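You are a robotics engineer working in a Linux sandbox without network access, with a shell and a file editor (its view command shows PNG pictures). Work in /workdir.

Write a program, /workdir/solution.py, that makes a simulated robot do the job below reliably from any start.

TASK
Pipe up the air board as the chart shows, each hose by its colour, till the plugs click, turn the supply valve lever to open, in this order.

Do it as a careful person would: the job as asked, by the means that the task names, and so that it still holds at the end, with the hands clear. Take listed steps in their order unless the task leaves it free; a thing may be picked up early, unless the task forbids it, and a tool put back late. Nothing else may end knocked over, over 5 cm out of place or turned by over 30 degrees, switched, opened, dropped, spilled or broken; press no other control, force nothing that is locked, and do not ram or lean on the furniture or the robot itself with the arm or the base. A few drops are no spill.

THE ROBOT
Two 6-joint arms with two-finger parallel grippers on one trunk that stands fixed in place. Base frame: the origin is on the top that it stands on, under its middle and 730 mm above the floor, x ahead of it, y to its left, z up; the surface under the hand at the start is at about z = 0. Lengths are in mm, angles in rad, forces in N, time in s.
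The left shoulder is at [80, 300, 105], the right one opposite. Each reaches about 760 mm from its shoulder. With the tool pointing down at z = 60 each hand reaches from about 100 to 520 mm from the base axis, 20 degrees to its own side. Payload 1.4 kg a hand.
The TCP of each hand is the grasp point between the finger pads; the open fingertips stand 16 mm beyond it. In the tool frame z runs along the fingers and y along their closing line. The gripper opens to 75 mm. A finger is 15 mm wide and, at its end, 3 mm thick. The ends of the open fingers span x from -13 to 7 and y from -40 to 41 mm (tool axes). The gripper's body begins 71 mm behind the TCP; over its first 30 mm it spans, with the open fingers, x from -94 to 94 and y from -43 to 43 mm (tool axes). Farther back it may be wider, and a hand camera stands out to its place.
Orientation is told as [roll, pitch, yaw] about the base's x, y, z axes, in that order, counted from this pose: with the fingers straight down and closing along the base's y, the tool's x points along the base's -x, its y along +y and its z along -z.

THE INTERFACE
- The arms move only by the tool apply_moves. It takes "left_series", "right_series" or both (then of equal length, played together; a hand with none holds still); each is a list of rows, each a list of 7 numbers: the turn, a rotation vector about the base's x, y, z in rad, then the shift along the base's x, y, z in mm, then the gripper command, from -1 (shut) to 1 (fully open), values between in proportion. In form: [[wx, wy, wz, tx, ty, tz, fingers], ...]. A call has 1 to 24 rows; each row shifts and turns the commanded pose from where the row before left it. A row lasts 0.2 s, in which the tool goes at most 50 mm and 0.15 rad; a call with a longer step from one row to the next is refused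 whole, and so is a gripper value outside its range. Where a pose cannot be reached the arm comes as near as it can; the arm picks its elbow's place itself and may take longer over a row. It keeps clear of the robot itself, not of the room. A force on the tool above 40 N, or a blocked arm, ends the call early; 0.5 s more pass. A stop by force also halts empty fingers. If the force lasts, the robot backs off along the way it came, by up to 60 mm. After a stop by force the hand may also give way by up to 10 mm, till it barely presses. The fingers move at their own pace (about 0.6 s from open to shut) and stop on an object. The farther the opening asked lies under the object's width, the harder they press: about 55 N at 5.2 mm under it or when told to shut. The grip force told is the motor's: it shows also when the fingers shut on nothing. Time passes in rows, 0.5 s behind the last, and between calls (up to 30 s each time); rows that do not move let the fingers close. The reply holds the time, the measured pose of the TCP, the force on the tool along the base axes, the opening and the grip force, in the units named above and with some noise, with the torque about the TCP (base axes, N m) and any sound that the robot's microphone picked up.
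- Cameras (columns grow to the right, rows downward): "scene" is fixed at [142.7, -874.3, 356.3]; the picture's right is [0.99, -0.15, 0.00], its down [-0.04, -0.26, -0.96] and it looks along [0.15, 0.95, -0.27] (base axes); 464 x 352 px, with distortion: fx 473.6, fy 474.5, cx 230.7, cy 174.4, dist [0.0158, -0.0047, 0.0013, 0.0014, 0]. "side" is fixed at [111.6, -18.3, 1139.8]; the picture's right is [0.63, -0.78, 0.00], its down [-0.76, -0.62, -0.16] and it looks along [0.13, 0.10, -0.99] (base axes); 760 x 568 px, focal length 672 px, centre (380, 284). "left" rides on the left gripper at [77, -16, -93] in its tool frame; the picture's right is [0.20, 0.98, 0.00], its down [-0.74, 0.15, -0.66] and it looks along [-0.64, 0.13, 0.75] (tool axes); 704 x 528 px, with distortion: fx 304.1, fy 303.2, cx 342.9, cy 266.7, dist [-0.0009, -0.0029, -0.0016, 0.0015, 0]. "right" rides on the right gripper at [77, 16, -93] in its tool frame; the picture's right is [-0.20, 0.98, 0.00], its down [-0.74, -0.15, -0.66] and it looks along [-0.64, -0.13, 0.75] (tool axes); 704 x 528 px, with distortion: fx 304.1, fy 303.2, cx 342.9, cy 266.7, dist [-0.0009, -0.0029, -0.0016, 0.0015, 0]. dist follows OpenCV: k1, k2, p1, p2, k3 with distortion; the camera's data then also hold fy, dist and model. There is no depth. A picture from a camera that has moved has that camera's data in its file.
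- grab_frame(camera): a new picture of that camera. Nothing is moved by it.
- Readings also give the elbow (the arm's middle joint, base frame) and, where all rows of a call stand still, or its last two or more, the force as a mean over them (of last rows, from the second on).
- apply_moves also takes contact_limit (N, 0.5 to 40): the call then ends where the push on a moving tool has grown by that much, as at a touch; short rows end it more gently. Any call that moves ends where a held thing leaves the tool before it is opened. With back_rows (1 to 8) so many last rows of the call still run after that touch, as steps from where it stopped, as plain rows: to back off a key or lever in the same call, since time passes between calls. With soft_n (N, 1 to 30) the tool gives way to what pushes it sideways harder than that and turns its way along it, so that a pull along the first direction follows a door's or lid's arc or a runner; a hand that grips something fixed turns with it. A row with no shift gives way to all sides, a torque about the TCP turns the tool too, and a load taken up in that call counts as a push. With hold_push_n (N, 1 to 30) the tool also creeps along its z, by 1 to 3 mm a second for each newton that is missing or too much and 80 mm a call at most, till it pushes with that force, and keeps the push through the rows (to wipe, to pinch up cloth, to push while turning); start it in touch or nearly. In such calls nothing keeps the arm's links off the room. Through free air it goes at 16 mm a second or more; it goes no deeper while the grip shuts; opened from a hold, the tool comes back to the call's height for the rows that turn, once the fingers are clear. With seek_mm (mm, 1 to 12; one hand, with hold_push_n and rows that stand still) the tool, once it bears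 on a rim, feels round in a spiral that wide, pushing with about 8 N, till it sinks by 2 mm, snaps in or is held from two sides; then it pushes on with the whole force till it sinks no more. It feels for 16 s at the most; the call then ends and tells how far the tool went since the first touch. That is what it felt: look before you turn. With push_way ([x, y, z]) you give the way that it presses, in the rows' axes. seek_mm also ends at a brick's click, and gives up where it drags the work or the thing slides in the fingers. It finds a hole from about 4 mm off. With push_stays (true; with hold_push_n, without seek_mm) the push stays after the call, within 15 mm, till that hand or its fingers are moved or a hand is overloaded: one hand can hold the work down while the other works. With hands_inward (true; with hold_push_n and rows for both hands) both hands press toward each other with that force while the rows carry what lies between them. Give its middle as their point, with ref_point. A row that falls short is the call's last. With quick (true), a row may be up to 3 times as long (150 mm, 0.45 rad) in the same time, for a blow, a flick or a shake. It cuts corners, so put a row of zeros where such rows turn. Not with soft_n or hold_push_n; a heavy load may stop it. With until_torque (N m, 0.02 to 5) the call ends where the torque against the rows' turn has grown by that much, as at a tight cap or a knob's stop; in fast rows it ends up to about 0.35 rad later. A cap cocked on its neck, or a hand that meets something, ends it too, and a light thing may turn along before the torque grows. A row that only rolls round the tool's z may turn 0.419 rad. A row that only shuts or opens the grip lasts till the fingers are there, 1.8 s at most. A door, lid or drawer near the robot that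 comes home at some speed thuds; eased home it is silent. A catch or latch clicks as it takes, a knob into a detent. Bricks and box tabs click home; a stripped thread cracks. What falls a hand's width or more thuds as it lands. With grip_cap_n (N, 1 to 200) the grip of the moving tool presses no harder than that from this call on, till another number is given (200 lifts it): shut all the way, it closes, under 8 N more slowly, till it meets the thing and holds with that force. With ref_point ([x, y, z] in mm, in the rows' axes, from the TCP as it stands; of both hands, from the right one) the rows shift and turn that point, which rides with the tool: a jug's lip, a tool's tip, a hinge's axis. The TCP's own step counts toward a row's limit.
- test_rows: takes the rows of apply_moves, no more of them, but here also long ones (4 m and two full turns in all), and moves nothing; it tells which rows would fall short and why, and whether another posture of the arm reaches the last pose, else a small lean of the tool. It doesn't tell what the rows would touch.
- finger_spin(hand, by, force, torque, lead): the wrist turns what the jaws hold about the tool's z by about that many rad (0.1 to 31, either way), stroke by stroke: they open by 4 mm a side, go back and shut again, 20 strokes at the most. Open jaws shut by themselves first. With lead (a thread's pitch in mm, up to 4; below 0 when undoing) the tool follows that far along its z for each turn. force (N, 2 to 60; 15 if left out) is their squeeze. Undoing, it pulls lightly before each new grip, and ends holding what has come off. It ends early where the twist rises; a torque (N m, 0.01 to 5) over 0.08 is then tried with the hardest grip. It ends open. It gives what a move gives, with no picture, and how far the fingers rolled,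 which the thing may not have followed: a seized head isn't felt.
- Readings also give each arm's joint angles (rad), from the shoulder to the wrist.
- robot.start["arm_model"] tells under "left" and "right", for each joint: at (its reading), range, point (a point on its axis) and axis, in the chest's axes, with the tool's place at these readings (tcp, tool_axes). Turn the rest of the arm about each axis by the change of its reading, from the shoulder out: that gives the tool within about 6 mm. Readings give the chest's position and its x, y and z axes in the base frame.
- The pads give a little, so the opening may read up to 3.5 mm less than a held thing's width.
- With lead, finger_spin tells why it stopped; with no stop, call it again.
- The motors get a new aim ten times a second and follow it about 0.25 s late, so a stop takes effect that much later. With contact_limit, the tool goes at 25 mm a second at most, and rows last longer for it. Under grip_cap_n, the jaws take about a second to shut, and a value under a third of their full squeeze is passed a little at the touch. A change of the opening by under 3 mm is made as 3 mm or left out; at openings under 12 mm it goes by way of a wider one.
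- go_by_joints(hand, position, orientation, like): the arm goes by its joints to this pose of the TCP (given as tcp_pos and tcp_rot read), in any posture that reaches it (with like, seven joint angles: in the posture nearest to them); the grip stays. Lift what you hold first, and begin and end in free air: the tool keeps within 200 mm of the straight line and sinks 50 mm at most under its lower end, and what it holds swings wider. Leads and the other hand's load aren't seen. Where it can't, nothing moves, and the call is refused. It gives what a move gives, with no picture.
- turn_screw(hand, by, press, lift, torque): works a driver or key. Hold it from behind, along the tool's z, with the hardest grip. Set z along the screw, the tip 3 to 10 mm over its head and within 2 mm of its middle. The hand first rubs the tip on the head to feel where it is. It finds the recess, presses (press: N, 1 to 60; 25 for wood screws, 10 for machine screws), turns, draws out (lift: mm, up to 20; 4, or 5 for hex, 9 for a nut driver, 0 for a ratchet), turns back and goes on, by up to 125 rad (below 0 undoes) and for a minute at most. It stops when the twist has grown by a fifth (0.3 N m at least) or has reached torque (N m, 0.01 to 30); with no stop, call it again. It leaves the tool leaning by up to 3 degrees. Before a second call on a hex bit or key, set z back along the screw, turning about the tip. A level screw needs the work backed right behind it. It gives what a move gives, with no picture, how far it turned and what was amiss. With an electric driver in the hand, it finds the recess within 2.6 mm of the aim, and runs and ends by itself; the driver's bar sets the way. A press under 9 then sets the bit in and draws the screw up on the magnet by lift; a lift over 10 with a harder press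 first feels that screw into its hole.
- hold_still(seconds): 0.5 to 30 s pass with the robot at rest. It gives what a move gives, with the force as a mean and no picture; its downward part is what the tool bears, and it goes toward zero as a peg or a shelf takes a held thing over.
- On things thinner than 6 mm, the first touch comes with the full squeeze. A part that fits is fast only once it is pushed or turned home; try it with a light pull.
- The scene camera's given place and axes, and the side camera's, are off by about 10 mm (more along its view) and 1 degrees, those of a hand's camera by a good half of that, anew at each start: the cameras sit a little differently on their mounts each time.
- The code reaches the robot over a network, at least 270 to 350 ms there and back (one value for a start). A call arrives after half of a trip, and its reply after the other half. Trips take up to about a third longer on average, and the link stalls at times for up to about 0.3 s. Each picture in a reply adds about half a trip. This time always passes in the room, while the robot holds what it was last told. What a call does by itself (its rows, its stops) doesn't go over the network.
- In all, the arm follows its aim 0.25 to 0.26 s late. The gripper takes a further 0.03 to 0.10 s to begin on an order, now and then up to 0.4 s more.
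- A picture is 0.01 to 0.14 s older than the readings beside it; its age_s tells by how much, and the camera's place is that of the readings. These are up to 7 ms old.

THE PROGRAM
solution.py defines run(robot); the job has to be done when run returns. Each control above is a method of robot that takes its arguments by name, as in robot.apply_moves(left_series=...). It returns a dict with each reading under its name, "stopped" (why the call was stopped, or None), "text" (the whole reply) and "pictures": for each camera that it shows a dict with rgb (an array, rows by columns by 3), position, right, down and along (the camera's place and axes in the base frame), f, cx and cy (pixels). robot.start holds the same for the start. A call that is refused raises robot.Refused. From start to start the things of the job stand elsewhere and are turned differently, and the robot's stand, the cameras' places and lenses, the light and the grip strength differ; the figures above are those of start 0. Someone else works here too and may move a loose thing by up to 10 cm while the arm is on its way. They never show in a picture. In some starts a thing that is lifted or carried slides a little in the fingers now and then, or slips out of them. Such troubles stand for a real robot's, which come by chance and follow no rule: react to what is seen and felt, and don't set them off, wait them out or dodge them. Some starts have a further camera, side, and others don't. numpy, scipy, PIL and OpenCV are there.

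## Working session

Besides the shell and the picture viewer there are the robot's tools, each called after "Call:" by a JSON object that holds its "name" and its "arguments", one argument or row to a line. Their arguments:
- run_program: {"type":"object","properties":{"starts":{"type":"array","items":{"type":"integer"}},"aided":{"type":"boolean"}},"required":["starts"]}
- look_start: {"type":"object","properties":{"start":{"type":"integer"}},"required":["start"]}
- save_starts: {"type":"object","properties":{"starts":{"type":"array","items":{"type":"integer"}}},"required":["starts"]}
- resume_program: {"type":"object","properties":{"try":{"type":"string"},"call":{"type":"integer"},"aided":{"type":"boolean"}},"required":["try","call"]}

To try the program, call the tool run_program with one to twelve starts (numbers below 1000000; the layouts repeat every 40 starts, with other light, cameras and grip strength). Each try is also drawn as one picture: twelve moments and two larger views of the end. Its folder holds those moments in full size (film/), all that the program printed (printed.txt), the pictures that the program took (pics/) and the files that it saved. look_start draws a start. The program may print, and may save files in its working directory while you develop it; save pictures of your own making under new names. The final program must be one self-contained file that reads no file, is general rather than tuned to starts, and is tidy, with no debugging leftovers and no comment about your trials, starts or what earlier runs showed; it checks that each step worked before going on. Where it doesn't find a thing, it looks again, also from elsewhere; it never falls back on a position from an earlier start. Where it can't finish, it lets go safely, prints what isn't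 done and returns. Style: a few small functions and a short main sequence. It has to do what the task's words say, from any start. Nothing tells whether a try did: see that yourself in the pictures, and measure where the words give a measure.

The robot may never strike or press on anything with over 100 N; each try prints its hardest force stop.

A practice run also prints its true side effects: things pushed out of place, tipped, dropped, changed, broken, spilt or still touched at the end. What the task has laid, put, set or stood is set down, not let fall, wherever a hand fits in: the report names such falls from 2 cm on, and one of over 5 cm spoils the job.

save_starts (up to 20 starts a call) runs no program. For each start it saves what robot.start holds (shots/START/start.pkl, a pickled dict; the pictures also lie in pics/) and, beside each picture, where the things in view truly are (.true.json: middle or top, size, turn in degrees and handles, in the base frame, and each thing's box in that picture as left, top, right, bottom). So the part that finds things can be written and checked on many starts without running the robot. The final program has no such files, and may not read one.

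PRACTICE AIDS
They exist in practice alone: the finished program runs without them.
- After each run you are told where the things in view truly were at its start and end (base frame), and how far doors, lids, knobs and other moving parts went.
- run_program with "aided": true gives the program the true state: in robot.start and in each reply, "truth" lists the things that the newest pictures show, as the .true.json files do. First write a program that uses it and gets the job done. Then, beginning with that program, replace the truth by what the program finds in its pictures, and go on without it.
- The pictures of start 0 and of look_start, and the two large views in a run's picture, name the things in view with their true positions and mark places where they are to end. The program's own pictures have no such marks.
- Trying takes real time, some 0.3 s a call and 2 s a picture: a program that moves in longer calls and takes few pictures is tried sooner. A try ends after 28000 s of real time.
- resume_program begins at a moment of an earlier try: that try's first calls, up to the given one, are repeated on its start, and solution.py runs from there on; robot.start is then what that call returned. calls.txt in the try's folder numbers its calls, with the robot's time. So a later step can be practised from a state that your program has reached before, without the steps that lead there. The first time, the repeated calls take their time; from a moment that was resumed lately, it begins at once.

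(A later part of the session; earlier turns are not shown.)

```bash
cd /workdir; grep -E "NOTE|board|CONNECT" runs/015_start0/trace.txt | cut -c1-200; wc -l runs/015_start0/trace.txt; du -sh runs/015_start0; df -h . | tail -1
```

```text
board left [  0.0   0.0   0.0   0.0  -0.0  -0.0 430.7 128.2   0.0] [  69.4  -13.6 -108.5] [223.9 218.3 208.5] 236.90
board right [ -0.0  -0.0   0.0  -0.1   0.0   0.0 445.5 121.5   3.0] [  80.1   14.4 -117.4] [164.1 159.3 149.2] 276.50
CONNECT green DOWN [ -57.6 -154.5    6.0] ('right', -0.3, False) None
NOTE CONNECT green DOWN r-0.3 t=305 v68  False real 456
CONNECT green B [ -70.1 -225.3    6.2] ('right', -0.3, False) None
NOTE CONNECT green B r-0.3 t=367 v83  True real 545
CONNECT green DOWN [ -90.0 -376.5    6.2] ('right', -0.3, False) None
NOTE CONNECT green DOWN r-0.3 t=470 v108  True real 670
CONNECT blue S [ -60.1 -242.8    6.5] ('left', -0.42, False) None
NOTE CONNECT blue S l-0.42 t=532 v123  False real 726
CONNECT blue P [-211.7 -257.2    6.9] ('left', -0.3, False) None
NOTE CONNECT blue P l-0.3 t=640 v147  True real 850
CONNECT blue S [-66.2  11.6   6.3] ('left', -0.3, False) None
NOTE CONNECT blue S l-0.3 t=731 v172  True real 979
CONNECT red A [ -87.3 -281.4    6.7] ('right', -0.3, False) None
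NOTE CONNECT red A r-0.3 t=944 v223  False real 1403
CONNECT red UP [ -40.8 -365.7    6.6] ('right', -0.3, False) None
NOTE CONNECT red UP r-0.3 t=1055 v251  True real 1535
CONNECT white N [-56.9 135.4   6.3] ('left', -0.3, False) None
NOTE CONNECT white N l-0.3 t=1190 v289  True real 1693
CONNECT white OUT [-41.3  81.5   6.4] ('left', -0.3, False) None
NOTE CONNECT white OUT l-0.3 t=1292 v315  True real 1815
CONNECT yellow T [-118.5  195.7    6.9] ('left', -0.3, False) None
NOTE CONNECT yellow T l-0.3 t=1573 v383  False real 2287
CONNECT yellow IN [-135.2  151.3    6.7] ('left', -0.3, False) None
NOTE CONNECT yellow IN l-0.3 t=1773 v441  True real 2703
CONNECT red A [ -12.5 -189.4    6.1] ('left', -0.5, True) Plug(colour='red', centre=array([ -90.0, -185.0,    6.5]), way=array([0.7, 0.7, 0.0]), score=np.float64(0.6433425160697888))
NOTE CONNECT red A l-0.5R t=1843 v456 relay[ -90.0 -185.0] False real 2757
CONNECT yellow T [-1.7 -5.3  6.3] ('left', -0.3, False) None
NOTE CONNECT yellow T l-0.3 t=1907 v471  False real 2799
2130 runs/015_start0/trace.txt
291M	runs/015_start0
/dev/vda        252G  3.0G   79G   4% /
```

View /workdir/runs/015_start0/film.png

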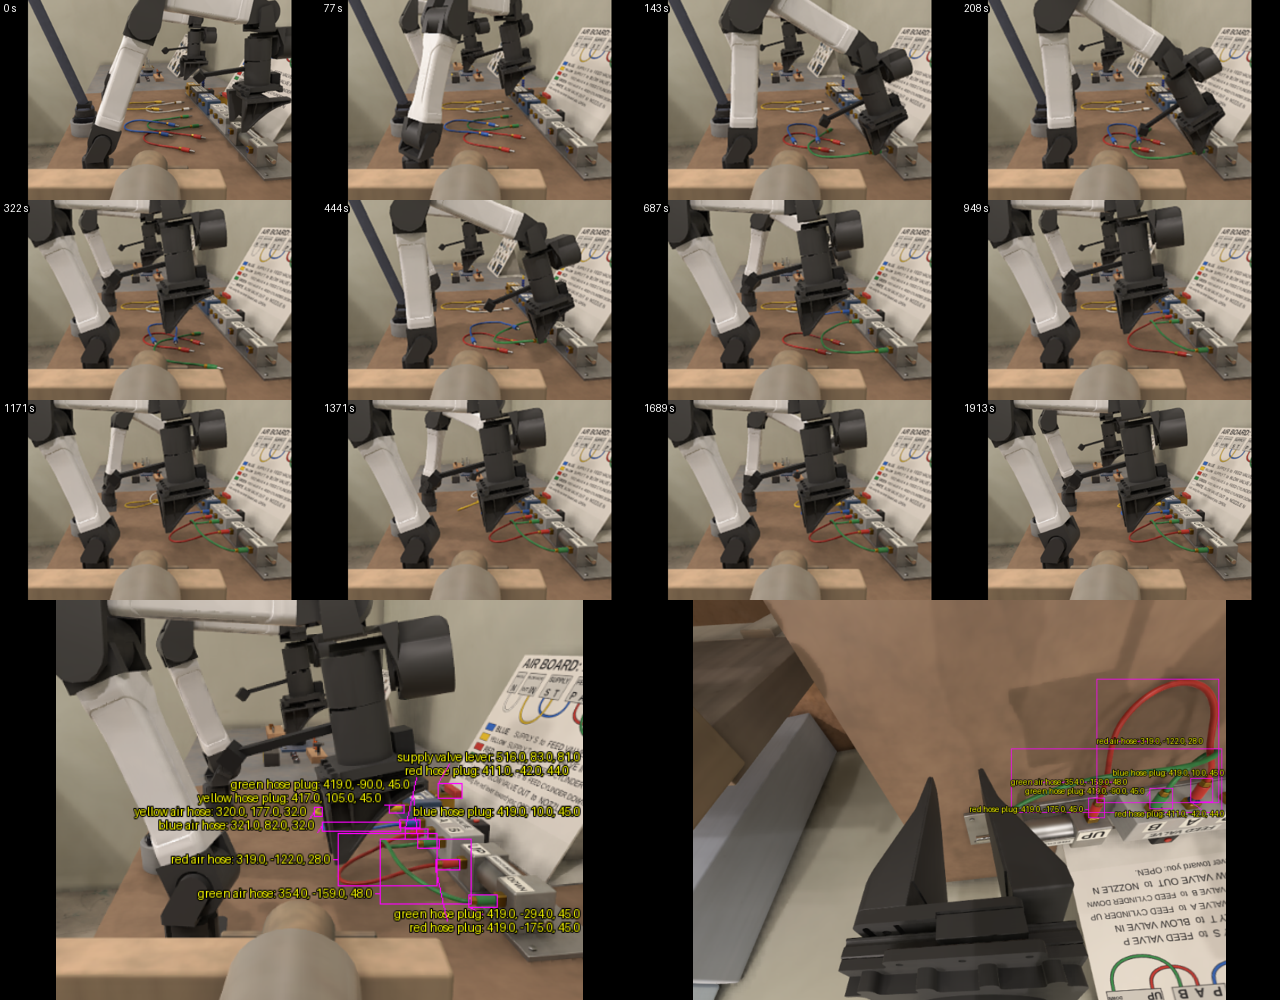

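```bash
cd /workdir && sed -n 1,215p runs/015_start0/trace.txt | grep -v "seen" | cut -c1-190 | sed 's/  */ /g'
```

```text
 mv l t 2.20 7 tip [233.9 352.3 135.8] rpy [ 0.6 -7.3 -0.0] F [ 2.4 -0.5 2.8] w 75.10
 mv l t 5.30 8 tip [304.6 127.9 134.0] rpy [-1.3 -6.5 -0.1] F [-2.1 2.5 -2.2] w 75.10
 mv l t 21.90 4 tip [331.3 60.5 135.5] rpy [-0.4 -7.0 0.0] F [-3.3 3.1 -2.0] w 75.10
 mv l t 41.40 6 tip [300.3 219.6 134.0] rpy [ 1.5 -6.3 0.2] F [ 2.4 -0.8 1.8] w 75.10
 look 5 l placed [237.0 253.0] miss [-0.5 0.4 -0.6] [-0.6 -1.1 -0.9] tip [-131.3 89.9 133.1]
board left [ 0.0 0.0 0.0 0.0 -0.0 -0.0 430.7 128.2 0.0] [ 69.4 -13.6 -108.5] [223.9 218.3 208.5] 236.90
 mv l t 56.40 6 tip [-196.5 222.9 135.3] rpy [ 0.1 -7.9 -0.1] F [1.9 0.9 1.7] w 28.20
 mv r t 58.70 7 tip [ 235.0 -351.3 135.2] rpy [-0.6 -7.3 0.0] F [3.3 0.2 0.9] w 75.10
 mv r t 61.80 8 tip [ 300.4 -131.9 134.6] rpy [ 0.4 -5.8 0.2] F [-1.5 -2.7 -1.7] w 75.10
 mv r t 76.70 4 tip [332.9 -58.6 135.7] rpy [ 0.7 -7.5 -0.1] F [-2.8 -2.5 -2.3] w 75.10
 look 9 r placed [289.0 347.0] miss [ 2.2 -4.1 -2.4] [ 5.9 -0.1 0.5] tip [ -99.3 -175.0 136.5]
board right [ -0.0 -0.0 0.0 -0.1 0.0 0.0 445.5 121.5 3.0] [ 80.1 14.4 -117.4] [164.1 159.3 149.2] 276.50
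 mv r t 96.70 11 tip [-212.6 -482.5 125.3] rpy [-5.5 -7.3 0.1] F [1.4 0.6 0.7] w 28.20
 mv l t 99.20 8 tip [-210.3 3.0 134.8] rpy [-0.4 -5.6 -0.4] F [ 0.1 2.3 -2.2] w 28.20
 look 10 l placed [250.0 276.0] miss [ 0.3 -0.1 0.2] [ 1.4 1.0 -0.1] tip [-208.9 4.0 134.7]
 mv l t 102.70 8 tip [-198.8 219.5 135.4] rpy [ 0.1 -7.4 0.6] F [-0.8 -1.5 0.8] w 28.20
 look 11 l placed [202.0 209.0] miss [-0.8 -0.3 -0.4] [ 0.7 -2.2 0.7] tip [-198.0 217.1 136.0]
 mv r t 106.00 8 tip [-219.8 -242.3 131.9] rpy [ 4.2 -6.2 0.4] F [-1.0 -2.8 -1.6] w 28.20
 look 12 r placed [209.0 254.0] miss [-0.1 -0.6 -0.3] [ 0.1 -1.7 3.5] tip [-219.6 -244.0 135.4]
 mv r t 109.30 8 tip [-220.0 -477.0 132.4] rpy [-4.2 -6.6 -0.3] F [-2.1 1.2 -2.4] w 28.20
 look 13 r placed [ 88.0 140.0] miss [ 0.9 -1.2 -0.3] [ 2.5 -1.7 3.0] tip [-217.1 -478.5 135.4]
 job green B [-69.3 -53.8 6.2] yaw 4.76 q 1.42 crowd 0.00 cost 0.00
 job green DOWN [ -57.6 -154.5 6.0] yaw 5.31 q 1.49 crowd 0.00 cost -0.50
 job blue S [-135.5 -130.9 6.4] yaw -29.92 q 1.33 crowd 0.00 cost 0.50
 job blue P [-172.7 -211.5 6.4] yaw -22.09 q 1.42 crowd 0.00 cost 1.00
 job red A [ -75.1 -243.2 6.1] yaw -36.27 q 1.37 crowd 0.00 cost 1.50
 job red UP [-131.9 -326.2 6.1] yaw -35.30 q 1.32 crowd 0.00 cost 2.00
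 job white N [-56.7 135.4 6.2] yaw 6.32 q 1.52 crowd 0.00 cost 2.50
 job white OUT [-45.2 34.7 6.0] yaw 7.78 q 1.56 crowd 0.00 cost 3.00
 job yellow IN [-142.9 158.3 6.4] yaw -8.34 q 1.54 crowd 0.00 cost 4.00
 job yellow T [-167.7 51.9 6.6] yaw -11.21 q 1.45 crowd 0.00 cost 3.50
 test right {'stopped': None, 'every row is in reach': ''}
CONNECT green DOWN [ -57.6 -154.5 6.0] ('right', -0.3, False) None
 mv r t 113.70 12 tip [ -57.2 -147.4 91.0] rpy [ 4.9 -16.5 5.0] F [-2.9 -3.2 -1.3] w 28.20
 look 14 r placed [225.0 274.0] miss [-1.5 0.4 0.4] [ -6.5 0.6 -13.0] tip [ -63.8 -147.2 77.9]
 near 14 green [ -57.8 -154.1 6.2] yaw 6 tilt 0 q 1.48
 mv r t 117.20 4 tip [ -60.1 -151.6 41.0] rpy [ 0.8 -17.8 5.8] F [ 0.0 -0.5 1.6] w 28.20
 look 15 r placed [188.0 230.0] miss [ 0.1 0.0 -0.0] [ 0.4 -0.2 -0.1] tip [ -59.7 -151.8 40.9]
 over 15 green [ -57.4 -154.2 6.1] yaw 6 tilt 0 q 0.96
 mv r t 119.40 3 tip [ -64.0 -154.8 17.2] rpy [ 0.1 -17.3 6.1] F [ 1.3 -0.8 1.0] w 28.20
 look 16 r placed [106.0 138.0] miss [-0.0 -0.1 -0.0] [ 0.2 -0.6 -0.3] tip [ -63.8 -155.5 16.9]
 over 16 green [ -57.2 -153.9 5.8] yaw 6 tilt -1 q 0.93
 mv r t 121.80 4 tip [ -63.6 -154.3 1.6] rpy [ -0.3 -16.9 6.2] F [-0.5 -0.8 5.3] w 28.20
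 look 17 r placed [ 80.0 104.0] miss [0.0 0.1 0.1] [ 0.2 -0.6 0.1] tip [ -63.4 -154.9 1.7]
 down 17 green [ -56.9 -153.9 5.7] yaw 6 tilt -0 q 0.79
 mv r t 124.20 3 tip [ -62.2 -152.7 1.9] rpy [ 0.2 -17.3 6.2] F [-0.1 0.1 4.0] w 11.90
 held [-6.0 -0.0 -2.1] [-95.3 -0.0 30.4] width 11.90
 mv r t 126.10 5 tip [ -66.7 -157.6 13.2] rpy [ -1.1 -15.5 6.5] F [ 0.6 -0.2 -1.7] w 11.90
 mv r t 128.10 5 tip [ -68.9 -156.5 64.5] rpy [ -1.1 -15.3 6.7] F [-0.3 -0.7 -2.6] w 11.90
 mv r t 132.10 15 tip [ -70.8 -432.1 70.3] rpy [ -2.5 -18.2 0.1] F [1.8 1.7 0.5] w 11.90
 look 18 r placed [67.0 96.0] miss [ 0.8 -1.1 0.3] [5.5 1.4 5.8] tip [ -65.0 -430.5 76.2]
 held 18 green [ -60.3 -430.5 80.7] yaw -1 tilt 3 q 0.69
 in hand [-5.9 -0.1 -2.7] [-95.8 -0.4 28.7] stem [ -32.8 -430.8 82.0]
 mv r t 134.50 4 tip [ -48.9 -428.1 42.5] rpy [ -1.6 -16.5 0.5] F [-5.5 -1.0 -1.7] w 11.90
 look 19 r placed [55.0 71.0] miss [ 0.0 0.4 -0.3] [ 0.8 -1.6 -0.2] tip [ -48.2 -429.7 42.3]
 held 19 green [ -41.1 -429.7 45.8] yaw -1 tilt -6 q 0.67
 in hand [-7.9 -0.1 -1.4] [-92.7 -1.3 37.5] stem [ -13.7 -430.3 43.0]
 mv r t 136.60 2 tip [ -34.4 -424.6 41.1] rpy [ -1.7 -21.8 1.4] F [ 5.5 -0.2 0.5] w 11.90
 look 20 r placed [52.0 80.0] miss [0.2 0.3 0.2] [-1.5 0.2 -0.2] tip [ -36.1 -424.4 40.9]
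 held 20 green [ -31.3 -424.2 45.4] yaw 0 tilt 5 q 0.78
 in hand [-6.1 -0.0 -2.5] [-95.7 -1.6 29.1] stem [ -3.9 -424.1 47.6]
 mv r t 138.60 2 tip [ -34.8 -424.4 40.7] rpy [ -1.5 -21.8 1.5] F [1.2 0.5 1.5] w 11.90
 look 21 r placed [52.0 80.0] miss [ 0.1 -0.2 0.0] [0.7 0.1 0.3] tip [ -34.0 -424.3 41.1]
 held 21 green [ -29.3 -424.3 45.7] yaw 1 tilt 5 q 0.73
 in hand [-6.1 -0.2 -2.5] [-95.7 0.1 29.1] stem [ -1.9 -423.8 48.1]
 mv r t 140.60 2 tip [ -34.6 -425.1 38.0] rpy [ -1.4 -22.0 1.5] F [ 2.0 -0.6 0.0] w 11.90
 look 22 r placed [56.0 79.0] miss [-0.1 0.0 0.1] [-0.0 0.9 -0.1] tip [ -34.6 -424.3 38.0]
 held 22 green [ -29.6 -424.2 42.4] yaw 0 tilt 5 q 0.82
 in hand [-6.3 -0.1 -2.2] [-95.6 -1.5 29.2] stem [ -2.2 -424.1 44.8]
 mv r t 143.10 5 tip [ -31.5 -424.5 37.2] rpy [ -1.5 -21.9 1.6] F [-3.1 0.1 -1.2] w 11.90
 mv r t 147.60 18 tip [ -25.3 -425.2 37.7] rpy [ -1.9 -22.7 2.1] F [-2.4 -0.6 -1.7] w 11.90
 look 23 r placed [44.0 62.0] miss [-0.0 -0.0 -0.0] [-0.1 -0.4 -0.5] tip [ -25.3 -425.7 37.2]
 held 23 green [ -20.0 -425.5 41.7] yaw 0 tilt 7 q 0.72
 in hand [-6.7 -0.1 -2.1] [-96.0 -2.5 27.8] stem [ 7.3 -425.4 44.8]
 mv r t 151.20 18 tip [ -22.5 -426.3 37.3] rpy [ -1.9 -23.2 2.0] F [ 0.0 1.3 -3.4] w 11.90 stopped in row 10 (right hand): the arm was blocked; the commanded pose is now the measured
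 look 24 r placed [46.0 62.0] miss [ 0.0 -0.0 0.1] [0.1 0.7 0.1] tip [ -22.4 -425.6 37.4]
 held 24 green [ -19.5 -425.6 41.6] yaw 0 tilt -1 q 0.82
 in hand [-4.3 -0.1 -2.7] [-90.9 -1.5 41.7] stem [ 8.0 -425.3 40.9]
 mv r t 154.50 18 tip [ -22.3 -424.6 37.5] rpy [ -1.9 -23.2 2.2] F [ 0.0 0.3 -5.0] w 11.90 stopped in row 9 (right hand): the arm was blocked; the commanded pose is now the measured 
 look 25 r placed [45.0 62.0] miss [ 0.0 0.1 -0.2] [-0.4 -1.0 -0.1] tip [ -22.8 -425.6 37.4]
 held 25 green [ -16.5 -425.3 42.1] yaw 2 tilt 10 q 0.70
 in hand [-7.6 0.1 -1.8] [-97.2 -0.1 23.4] stem [ 10.7 -424.5 46.6]
 mv r t 157.70 18 tip [ -23.5 -425.2 37.6] rpy [ -1.9 -22.9 2.1] F [-0.8 0.1 -5.9] w 11.90 stopped in row 8 (right hand): the arm was blocked; the commanded pose is now the measured 
 look 26 r placed [46.0 62.0] miss [ 0.0 -0.0 -0.0] [ 0.2 -0.5 -0.1] tip [ -23.3 -425.6 37.4]
 held 26 green [ -17.3 -425.6 42.2] yaw 1 tilt 5 q 0.58
 in hand [-7.4 -0.3 -2.0] [-95.2 -1.0 30.5] stem [ 10.1 -425.2 44.7]
 mv r t 160.80 18 tip [ -23.8 -425.7 37.5] rpy [ -1.8 -22.8 2.1] F [-0.1 0.8 -5.5] w 11.90 stopped in row 8 (right hand): the arm was blocked; the commanded pose is now the measured 
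 look 27 r placed [45.0 62.0] miss [ 0.0 -0.1 0.1] [ 0.4 -0.1 0.1] tip [ -23.4 -425.8 37.5]
 held 27 green [ -17.7 -425.7 42.0] yaw 1 tilt 7 q 0.70
 in hand [-7.0 -0.2 -1.9] [-96.3 -0.7 27.1] stem [ 9.6 -425.1 45.4]
 mv r t 163.60 6 tip [ -23.6 -426.0 35.8] rpy [ -2.0 -26.7 2.2] F [ 9.0 0.2 -2.9] w 11.90
 look 28 r UNPLACED [43.0 77.0] tip [ -23.6 -426.0 35.8]
 held 28 green [ -20.3 -425.9 40.1] yaw 1 tilt 3 q 0.89
 in hand [-4.9 -0.1 -2.4] [-91.6 -0.8 40.2] stem [ 7.2 -425.4 41.6]
 mv r t 166.00 2 tip [ -24.1 -426.1 35.5] rpy [ -2.1 -28.2 2.3] F [14.0 -0.1 -6.7] w 11.90
 look 29 r UNPLACED [42.0 77.0] tip [ -24.1 -426.1 35.5]
 held 29 green [ -19.9 -426.1 40.8] yaw 1 tilt 10 q 0.83
 in hand [-6.2 -0.3 -2.6] [-95.1 -1.4 31.0] stem [ 7.2 -425.8 45.6]
 mv r t 168.90 5 tip [ -24.0 -425.9 35.9] rpy [ -2.1 -28.2 2.3] F [ 3.8 -0.6 -9.5] w 11.90
 mv r t 173.40 18 tip [ -23.6 -426.2 36.2] rpy [ -2.1 -27.9 2.2] F [ 4.9 0.1 -8.1] w 11.90
 look 30 r placed [40.0 62.0] miss [0.1 0.0 0.0] [0.4 0.5 0.3] tip [ -23.3 -425.7 36.5]
 held 30 green [ -16.9 -425.3 41.0] yaw 2 tilt 10 q 0.73
 in hand [-7.8 0.1 -1.1] [-95.4 1.3 30.1] stem [ 10.2 -424.2 45.9]
 mv r t 178.80 18 tip [ -22.9 -425.4 36.9] rpy [ -1.9 -28.0 2.2] F [ 6.9 -0.1 -9.2] w 11.90
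 look 31 r placed [40.0 62.0] miss [-0.1 0.0 -0.1] [-0.0 -0.3 -0.1] tip [ -22.9 -425.7 36.7]
 held 31 green [ -17.4 -425.7 41.8] yaw 2 tilt 12 q 0.74
 in hand [-7.2 -0.3 -1.9] [-96.0 -0.1 27.8] stem [ 9.5 -425.0 47.5]
 mv r t 182.50 18 tip [ -22.2 -426.2 37.1] rpy [ -2.1 -28.0 2.1] F [ 0.8 0.5 -4.4] w 11.90 stopped in row 11 (right hand): the arm was blocked; the commanded pose is now the measured
 look 32 r placed [40.0 62.0] miss [ 0.0 0.1 -0.1] [-0.8 0.7 -0.2] tip [ -23.0 -425.5 36.9]
 held 32 green [ -18.4 -425.5 41.8] yaw 1 tilt 9 q 0.85
 in hand [-6.4 -0.2 -2.2] [-94.5 -1.3 32.6] stem [ 8.8 -425.2 46.0]
 mv r t 185.70 18 tip [ -22.6 -425.1 37.3] rpy [ -2.1 -27.9 2.1] F [ 2.3 -0.4 -6.5] w 11.90 stopped in row 8 (right hand): the arm was blocked; the commanded pose is now the measured 
 look 33 r placed [38.0 62.0] miss [0.0 0.1 0.0] [-0.6 -0.5 -0.4] tip [ -23.2 -425.6 36.9]
 held 33 green [ -18.8 -425.7 41.9] yaw 1 tilt 8 q 0.79
 in hand [-6.2 -0.4 -2.3] [-94.1 -1.5 33.9] stem [ 8.4 -425.5 45.7]
 mv r t 188.80 18 tip [ -23.1 -425.3 37.1] rpy [ -2.0 -27.8 2.1] F [ 1.6 0.0 -6.2] w 11.90 stopped in row 8 (right hand): the arm was blocked; the commanded pose is now the measured 
 look 34 r placed [40.0 62.0] miss [-0.0 0.0 -0.1] [-0.1 -0.3 -0.0] tip [ -23.2 -425.6 37.0]
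 held 34 green [ -17.7 -425.3 42.0] yaw 2 tilt 10 q 0.74
 in hand [-7.2 0.0 -1.8] [-95.1 1.2 30.8] stem [ 9.4 -424.3 46.7]
 mv r t 191.60 6 tip [ -24.2 -426.2 35.2] rpy [ -2.1 -31.6 2.0] F [10.4 0.6 -4.2] w 11.90
 look 35 r placed [46.0 77.0] miss [0.0 0.1 0.0] [1.4 0.7 1.1] tip [ -22.8 -425.5 36.3]
 held 35 green [ -18.8 -425.3 41.5] yaw 1 tilt 11 q 0.79
 in hand [-6.2 -0.1 -2.4] [-93.4 -0.2 35.7] stem [ 8.2 -424.7 46.6]
 mv r t 194.50 5 tip [ -22.7 -425.8 36.7] rpy [ -2.1 -31.4 1.9] F [ 2.0 -0.4 -6.5] w 11.90
 mv r t 198.90 18 tip [ -22.8 -425.1 36.8] rpy [ -2.1 -31.0 2.1] F [ 2.1 -0.9 -5.7] w 11.90
 look 36 r placed [41.0 62.0] miss [-0.1 0.0 -0.2] [-0.1 -0.0 -0.1] tip [ -22.9 -425.2 36.7]
 held 36 green [ -17.9 -425.1 41.6] yaw 1 tilt 10 q 0.85
 in hand [-6.8 -0.2 -1.6] [-93.3 -0.7 35.9] stem [ 9.1 -424.8 46.4]
 mv r t 204.20 18 tip [ -22.6 -425.7 36.9] rpy [ -2.3 -31.0 1.8] F [ 4.3 0.6 -6.0] w 11.90
 look 37 r placed [41.0 62.0] miss [ 0.1 -0.0 0.2] [ 0.0 0.6 -0.0] tip [ -22.6 -425.1 36.9]
 held 37 green [ -18.1 -425.0 41.9] yaw 1 tilt 10 q 0.90
 in hand [-6.4 -0.2 -2.0] [-93.2 -0.6 36.2] stem [ 9.0 -424.7 46.6]
 mv r t 207.60 18 tip [ -22.4 -425.5 37.5] rpy [ -2.1 -31.0 1.9] F [ 0.9 0.5 -5.1] w 11.90 stopped in row 10 (right hand): the arm was blocked; the commanded pose is now the measured
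 look 38 r placed [39.0 62.0] miss [ 0.0 -0.1 0.2] [-0.3 0.0 -0.6] tip [ -22.7 -425.5 36.9]
 held 38 green [ -18.1 -425.4 41.9] yaw 1 tilt 10 q 0.85
 in hand [-6.5 -0.1 -1.9] [-93.2 -0.1 36.3] stem [ 9.0 -424.8 46.6]
 mv r t 210.80 18 tip [ -23.0 -425.3 36.9] rpy [ -2.1 -30.9 2.0] F [ 0.0 0.4 -3.2] w 11.90 stopped in row 8 (right hand): the arm was blocked; the commanded pose is now the measured 
 look 39 r placed [41.0 62.0] miss [-0.1 0.1 -0.1] [0.2 0.2 0.0] tip [ -22.8 -425.2 36.9]
 held 39 green [ -18.2 -425.1 41.9] yaw 1 tilt 10 q 0.75
 in hand [-6.5 -0.2 -1.9] [-93.3 -0.0 35.9] stem [ 8.9 -424.5 46.6]
 mv r t 214.10 18 tip [ -23.0 -425.2 37.0] rpy [ -2.2 -30.7 2.0] F [-1.0 0.7 -4.5] w 11.90 stopped in row 8 (right hand): the arm was blocked; the commanded pose is now the measured 
 look 40 r placed [43.0 63.0] miss [-0.0 0.0 -0.0] [ 0.4 0.2 -0.1] tip [ -22.6 -425.0 36.9]
 held 40 green [ -18.1 -424.9 41.9] yaw 1 tilt 9 q 0.96
 in hand [-6.4 -0.2 -2.0] [-93.0 -0.3 36.7] stem [ 9.0 -424.4 46.3]
 mv r t 216.80 6 tip [ -22.3 -424.7 35.2] rpy [ -2.2 -34.4 2.2] F [11.8 0.6 -5.8] w 11.90
 look 41 r placed [49.0 78.0] miss [ 0.1 -0.1 0.0] [-0.5 -0.9 0.7] tip [ -22.8 -425.5 35.9]
 held 41 green [ -14.9 -425.3 42.7] yaw 3 tilt 24 q 0.83
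 in hand [-10.4 -0.1 -1.1] [-98.4 2.1 17.8] stem [ 10.1 -423.9 54.0]
 mv r t 219.20 3 tip [ -23.2 -426.5 35.7] rpy [ -2.2 -37.8 2.1] F [16.7 0.5 -5.5] w 11.90
 look 42 r UNPLACED [38.0 78.0] tip [ -23.2 -426.5 35.7]
 held 42 green [ -14.2 -426.2 42.7] yaw 1 tilt 17 q 0.85
 in hand [-11.4 -0.0 0.0] [-93.4 -1.1 35.7] stem [ 12.1 -425.9 50.7]
 mv r t 221.50 3 tip [ -24.4 -425.5 35.1] rpy [ -2.4 -40.6 2.3] F [16.8 1.2 -8.7] w 11.90
 look 43 r UNPLACED [41.0 78.0] tip [ -24.4 -425.5 35.1]
 held 43 green [ -14.5 -425.1 42.8] yaw 3 tilt 20 q 0.79
 in hand [-12.6 0.1 0.5] [-93.6 2.7 35.0] stem [ 11.3 -423.7 52.2]
 mv r t 224.10 3 tip [ -76.5 -426.3 13.2] rpy [ -2.0 -32.9 2.0] F [ 2.1 0.4 -0.7] w 11.90
 look 44 r UNPLACED [ 64.0 108.0] tip [ -76.5 -426.3 13.2]
 held 44 green [ -69.9 -426.3 18.8] yaw 1 tilt 13 q 0.61
 in hand [-8.6 -0.3 -1.2] [-93.7 -1.2 34.9] stem [ -43.1 -426.0 24.7]
 mv r t 226.80 4 tip [ -51.9 -426.0 36.0] rpy [ -1.5 -20.8 1.3] F [-3.0 0.6 -0.2] w 11.90
 look 45 r placed [59.0 83.0] miss [-0.3 -0.1 0.2] [ 0.1 -0.0 -0.0] tip [ -51.7 -426.0 36.0]
 held 45 green [ -47.9 -426.0 40.1] yaw 0 tilt 4 q 0.56
 in hand [-5.0 -0.1 -2.5] [-95.6 -1.3 29.3] stem [ -20.5 -425.9 41.9]
 mv r t 229.10 3 tip [ -36.5 -425.9 38.9] rpy [ -1.5 -17.3 1.2] F [-4.6 0.8 -2.1] w 11.90
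 look 46 r placed [62.0 76.0] miss [-0.2 -0.2 0.0] [-0.2 0.7 -0.2] tip [ -36.7 -425.3 38.7]
 held 46 green [ -35.8 -425.1 42.5] yaw 0 tilt -3 q 0.58
 in hand [-2.0 0.0 -3.3] [-93.4 -0.3 35.6] stem [ -8.3 -424.9 40.9]
 mv r t 231.00 2 tip [ -30.7 -424.5 38.0] rpy [ -1.7 -19.5 0.8] F [ 3.2 -0.5 -0.5] w 11.90
 look 47 r placed [62.0 77.0] miss [ 0.1 0.2 -0.1] [-0.2 -0.3 -0.1] tip [ -30.9 -424.8 37.9]
 held 47 green [ -26.8 -424.9 42.1] yaw -1 tilt 4 q 0.67
 in hand [-5.3 -0.3 -2.6] [-96.6 -1.4 25.7] stem [ 0.6 -425.1 44.2]
 mv r t 233.70 5 tip [ -29.6 -424.8 39.7] rpy [ -1.6 -19.0 0.6] F [-3.4 0.5 -1.7] w 11.90
 mv r t 238.30 18 tip [ -29.6 -425.2 39.6] rpy [ -1.5 -18.9 0.4] F [0.9 0.0 1.3] w 11.90
 look 48 r placed [45.0 62.0] miss [-0.1 0.0 0.1] [ 0.1 0.7 -0.3] tip [ -29.5 -424.5 39.2]
 held 48 green [ -22.8 -424.6 43.3] yaw -1 tilt -2 q 0.66
 in hand [-7.6 -0.3 -1.7] [-93.4 -0.9 35.8] stem [ 4.6 -424.9 42.3]
 mv r t 241.80 18 tip [ -52.0 -423.7 38.2] rpy [ -1.6 -13.9 0.7] F [-0.3 0.2 1.0] w 11.90 stopped in row 10 (right hand): the arm was blocked; the commanded pose is now the measured
 look 49 r UNPLACED [25.0 63.0] tip [ -52.0 -423.7 38.2]
 held 49 green [ -51.6 -423.3 41.9] yaw -1 tilt -3 q 0.78
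 in hand [-1.3 0.3 -3.5] [-95.4 -1.5 29.8] stem [ -24.1 -423.7 40.3]
 mv r t 245.20 18 tip [ -45.7 -423.3 38.4] rpy [ -1.7 -15.4 0.8] F [0.5 1.1 0.4] w 11.90 stopped in row 8 (right hand): the arm was blocked; the commanded pose is now the measured one
 look 50 r UNPLACED [32.0 62.0] tip [ -45.7 -423.3 38.4]
 held 50 green [ -44.6 -423.1 42.0] yaw -1 tilt -4 q 0.75
 in hand [-2.0 0.1 -3.2] [-94.4 -1.7 33.1] stem [ -17.2 -423.4 40.1]
 mv r t 248.50 18 tip [ -51.2 -424.0 39.6] rpy [ -1.6 -14.3 0.7] F [-1.6 0.3 0.5] w 11.90 stopped in row 8 (right hand): the arm was blocked; the commanded pose is now the measured 
 look 51 r UNPLACED [26.0 64.0] tip [ -51.2 -424.0 39.6]
 held 51 green [ -50.3 -424.0 43.3] yaw -1 tilt -4 q 0.69
 in hand [-1.7 -0.1 -3.4] [-94.7 -2.0 32.0] stem [ -22.9 -424.4 41.2]
 mv r t 251.90 18 tip [ -58.9 -422.9 39.6] rpy [ -1.5 -12.8 0.9] F [-1.4 0.5 1.1] w 11.90 stopped in row 8 (right hand): the arm was blocked; the commanded pose is now the measured 
 look 52 r UNPLACED [30.0 64.0] tip [ -58.9 -422.9 39.6]
 held 52 green [ -55.4 -423.0 43.3] yaw -1 tilt -7 q 0.67
```

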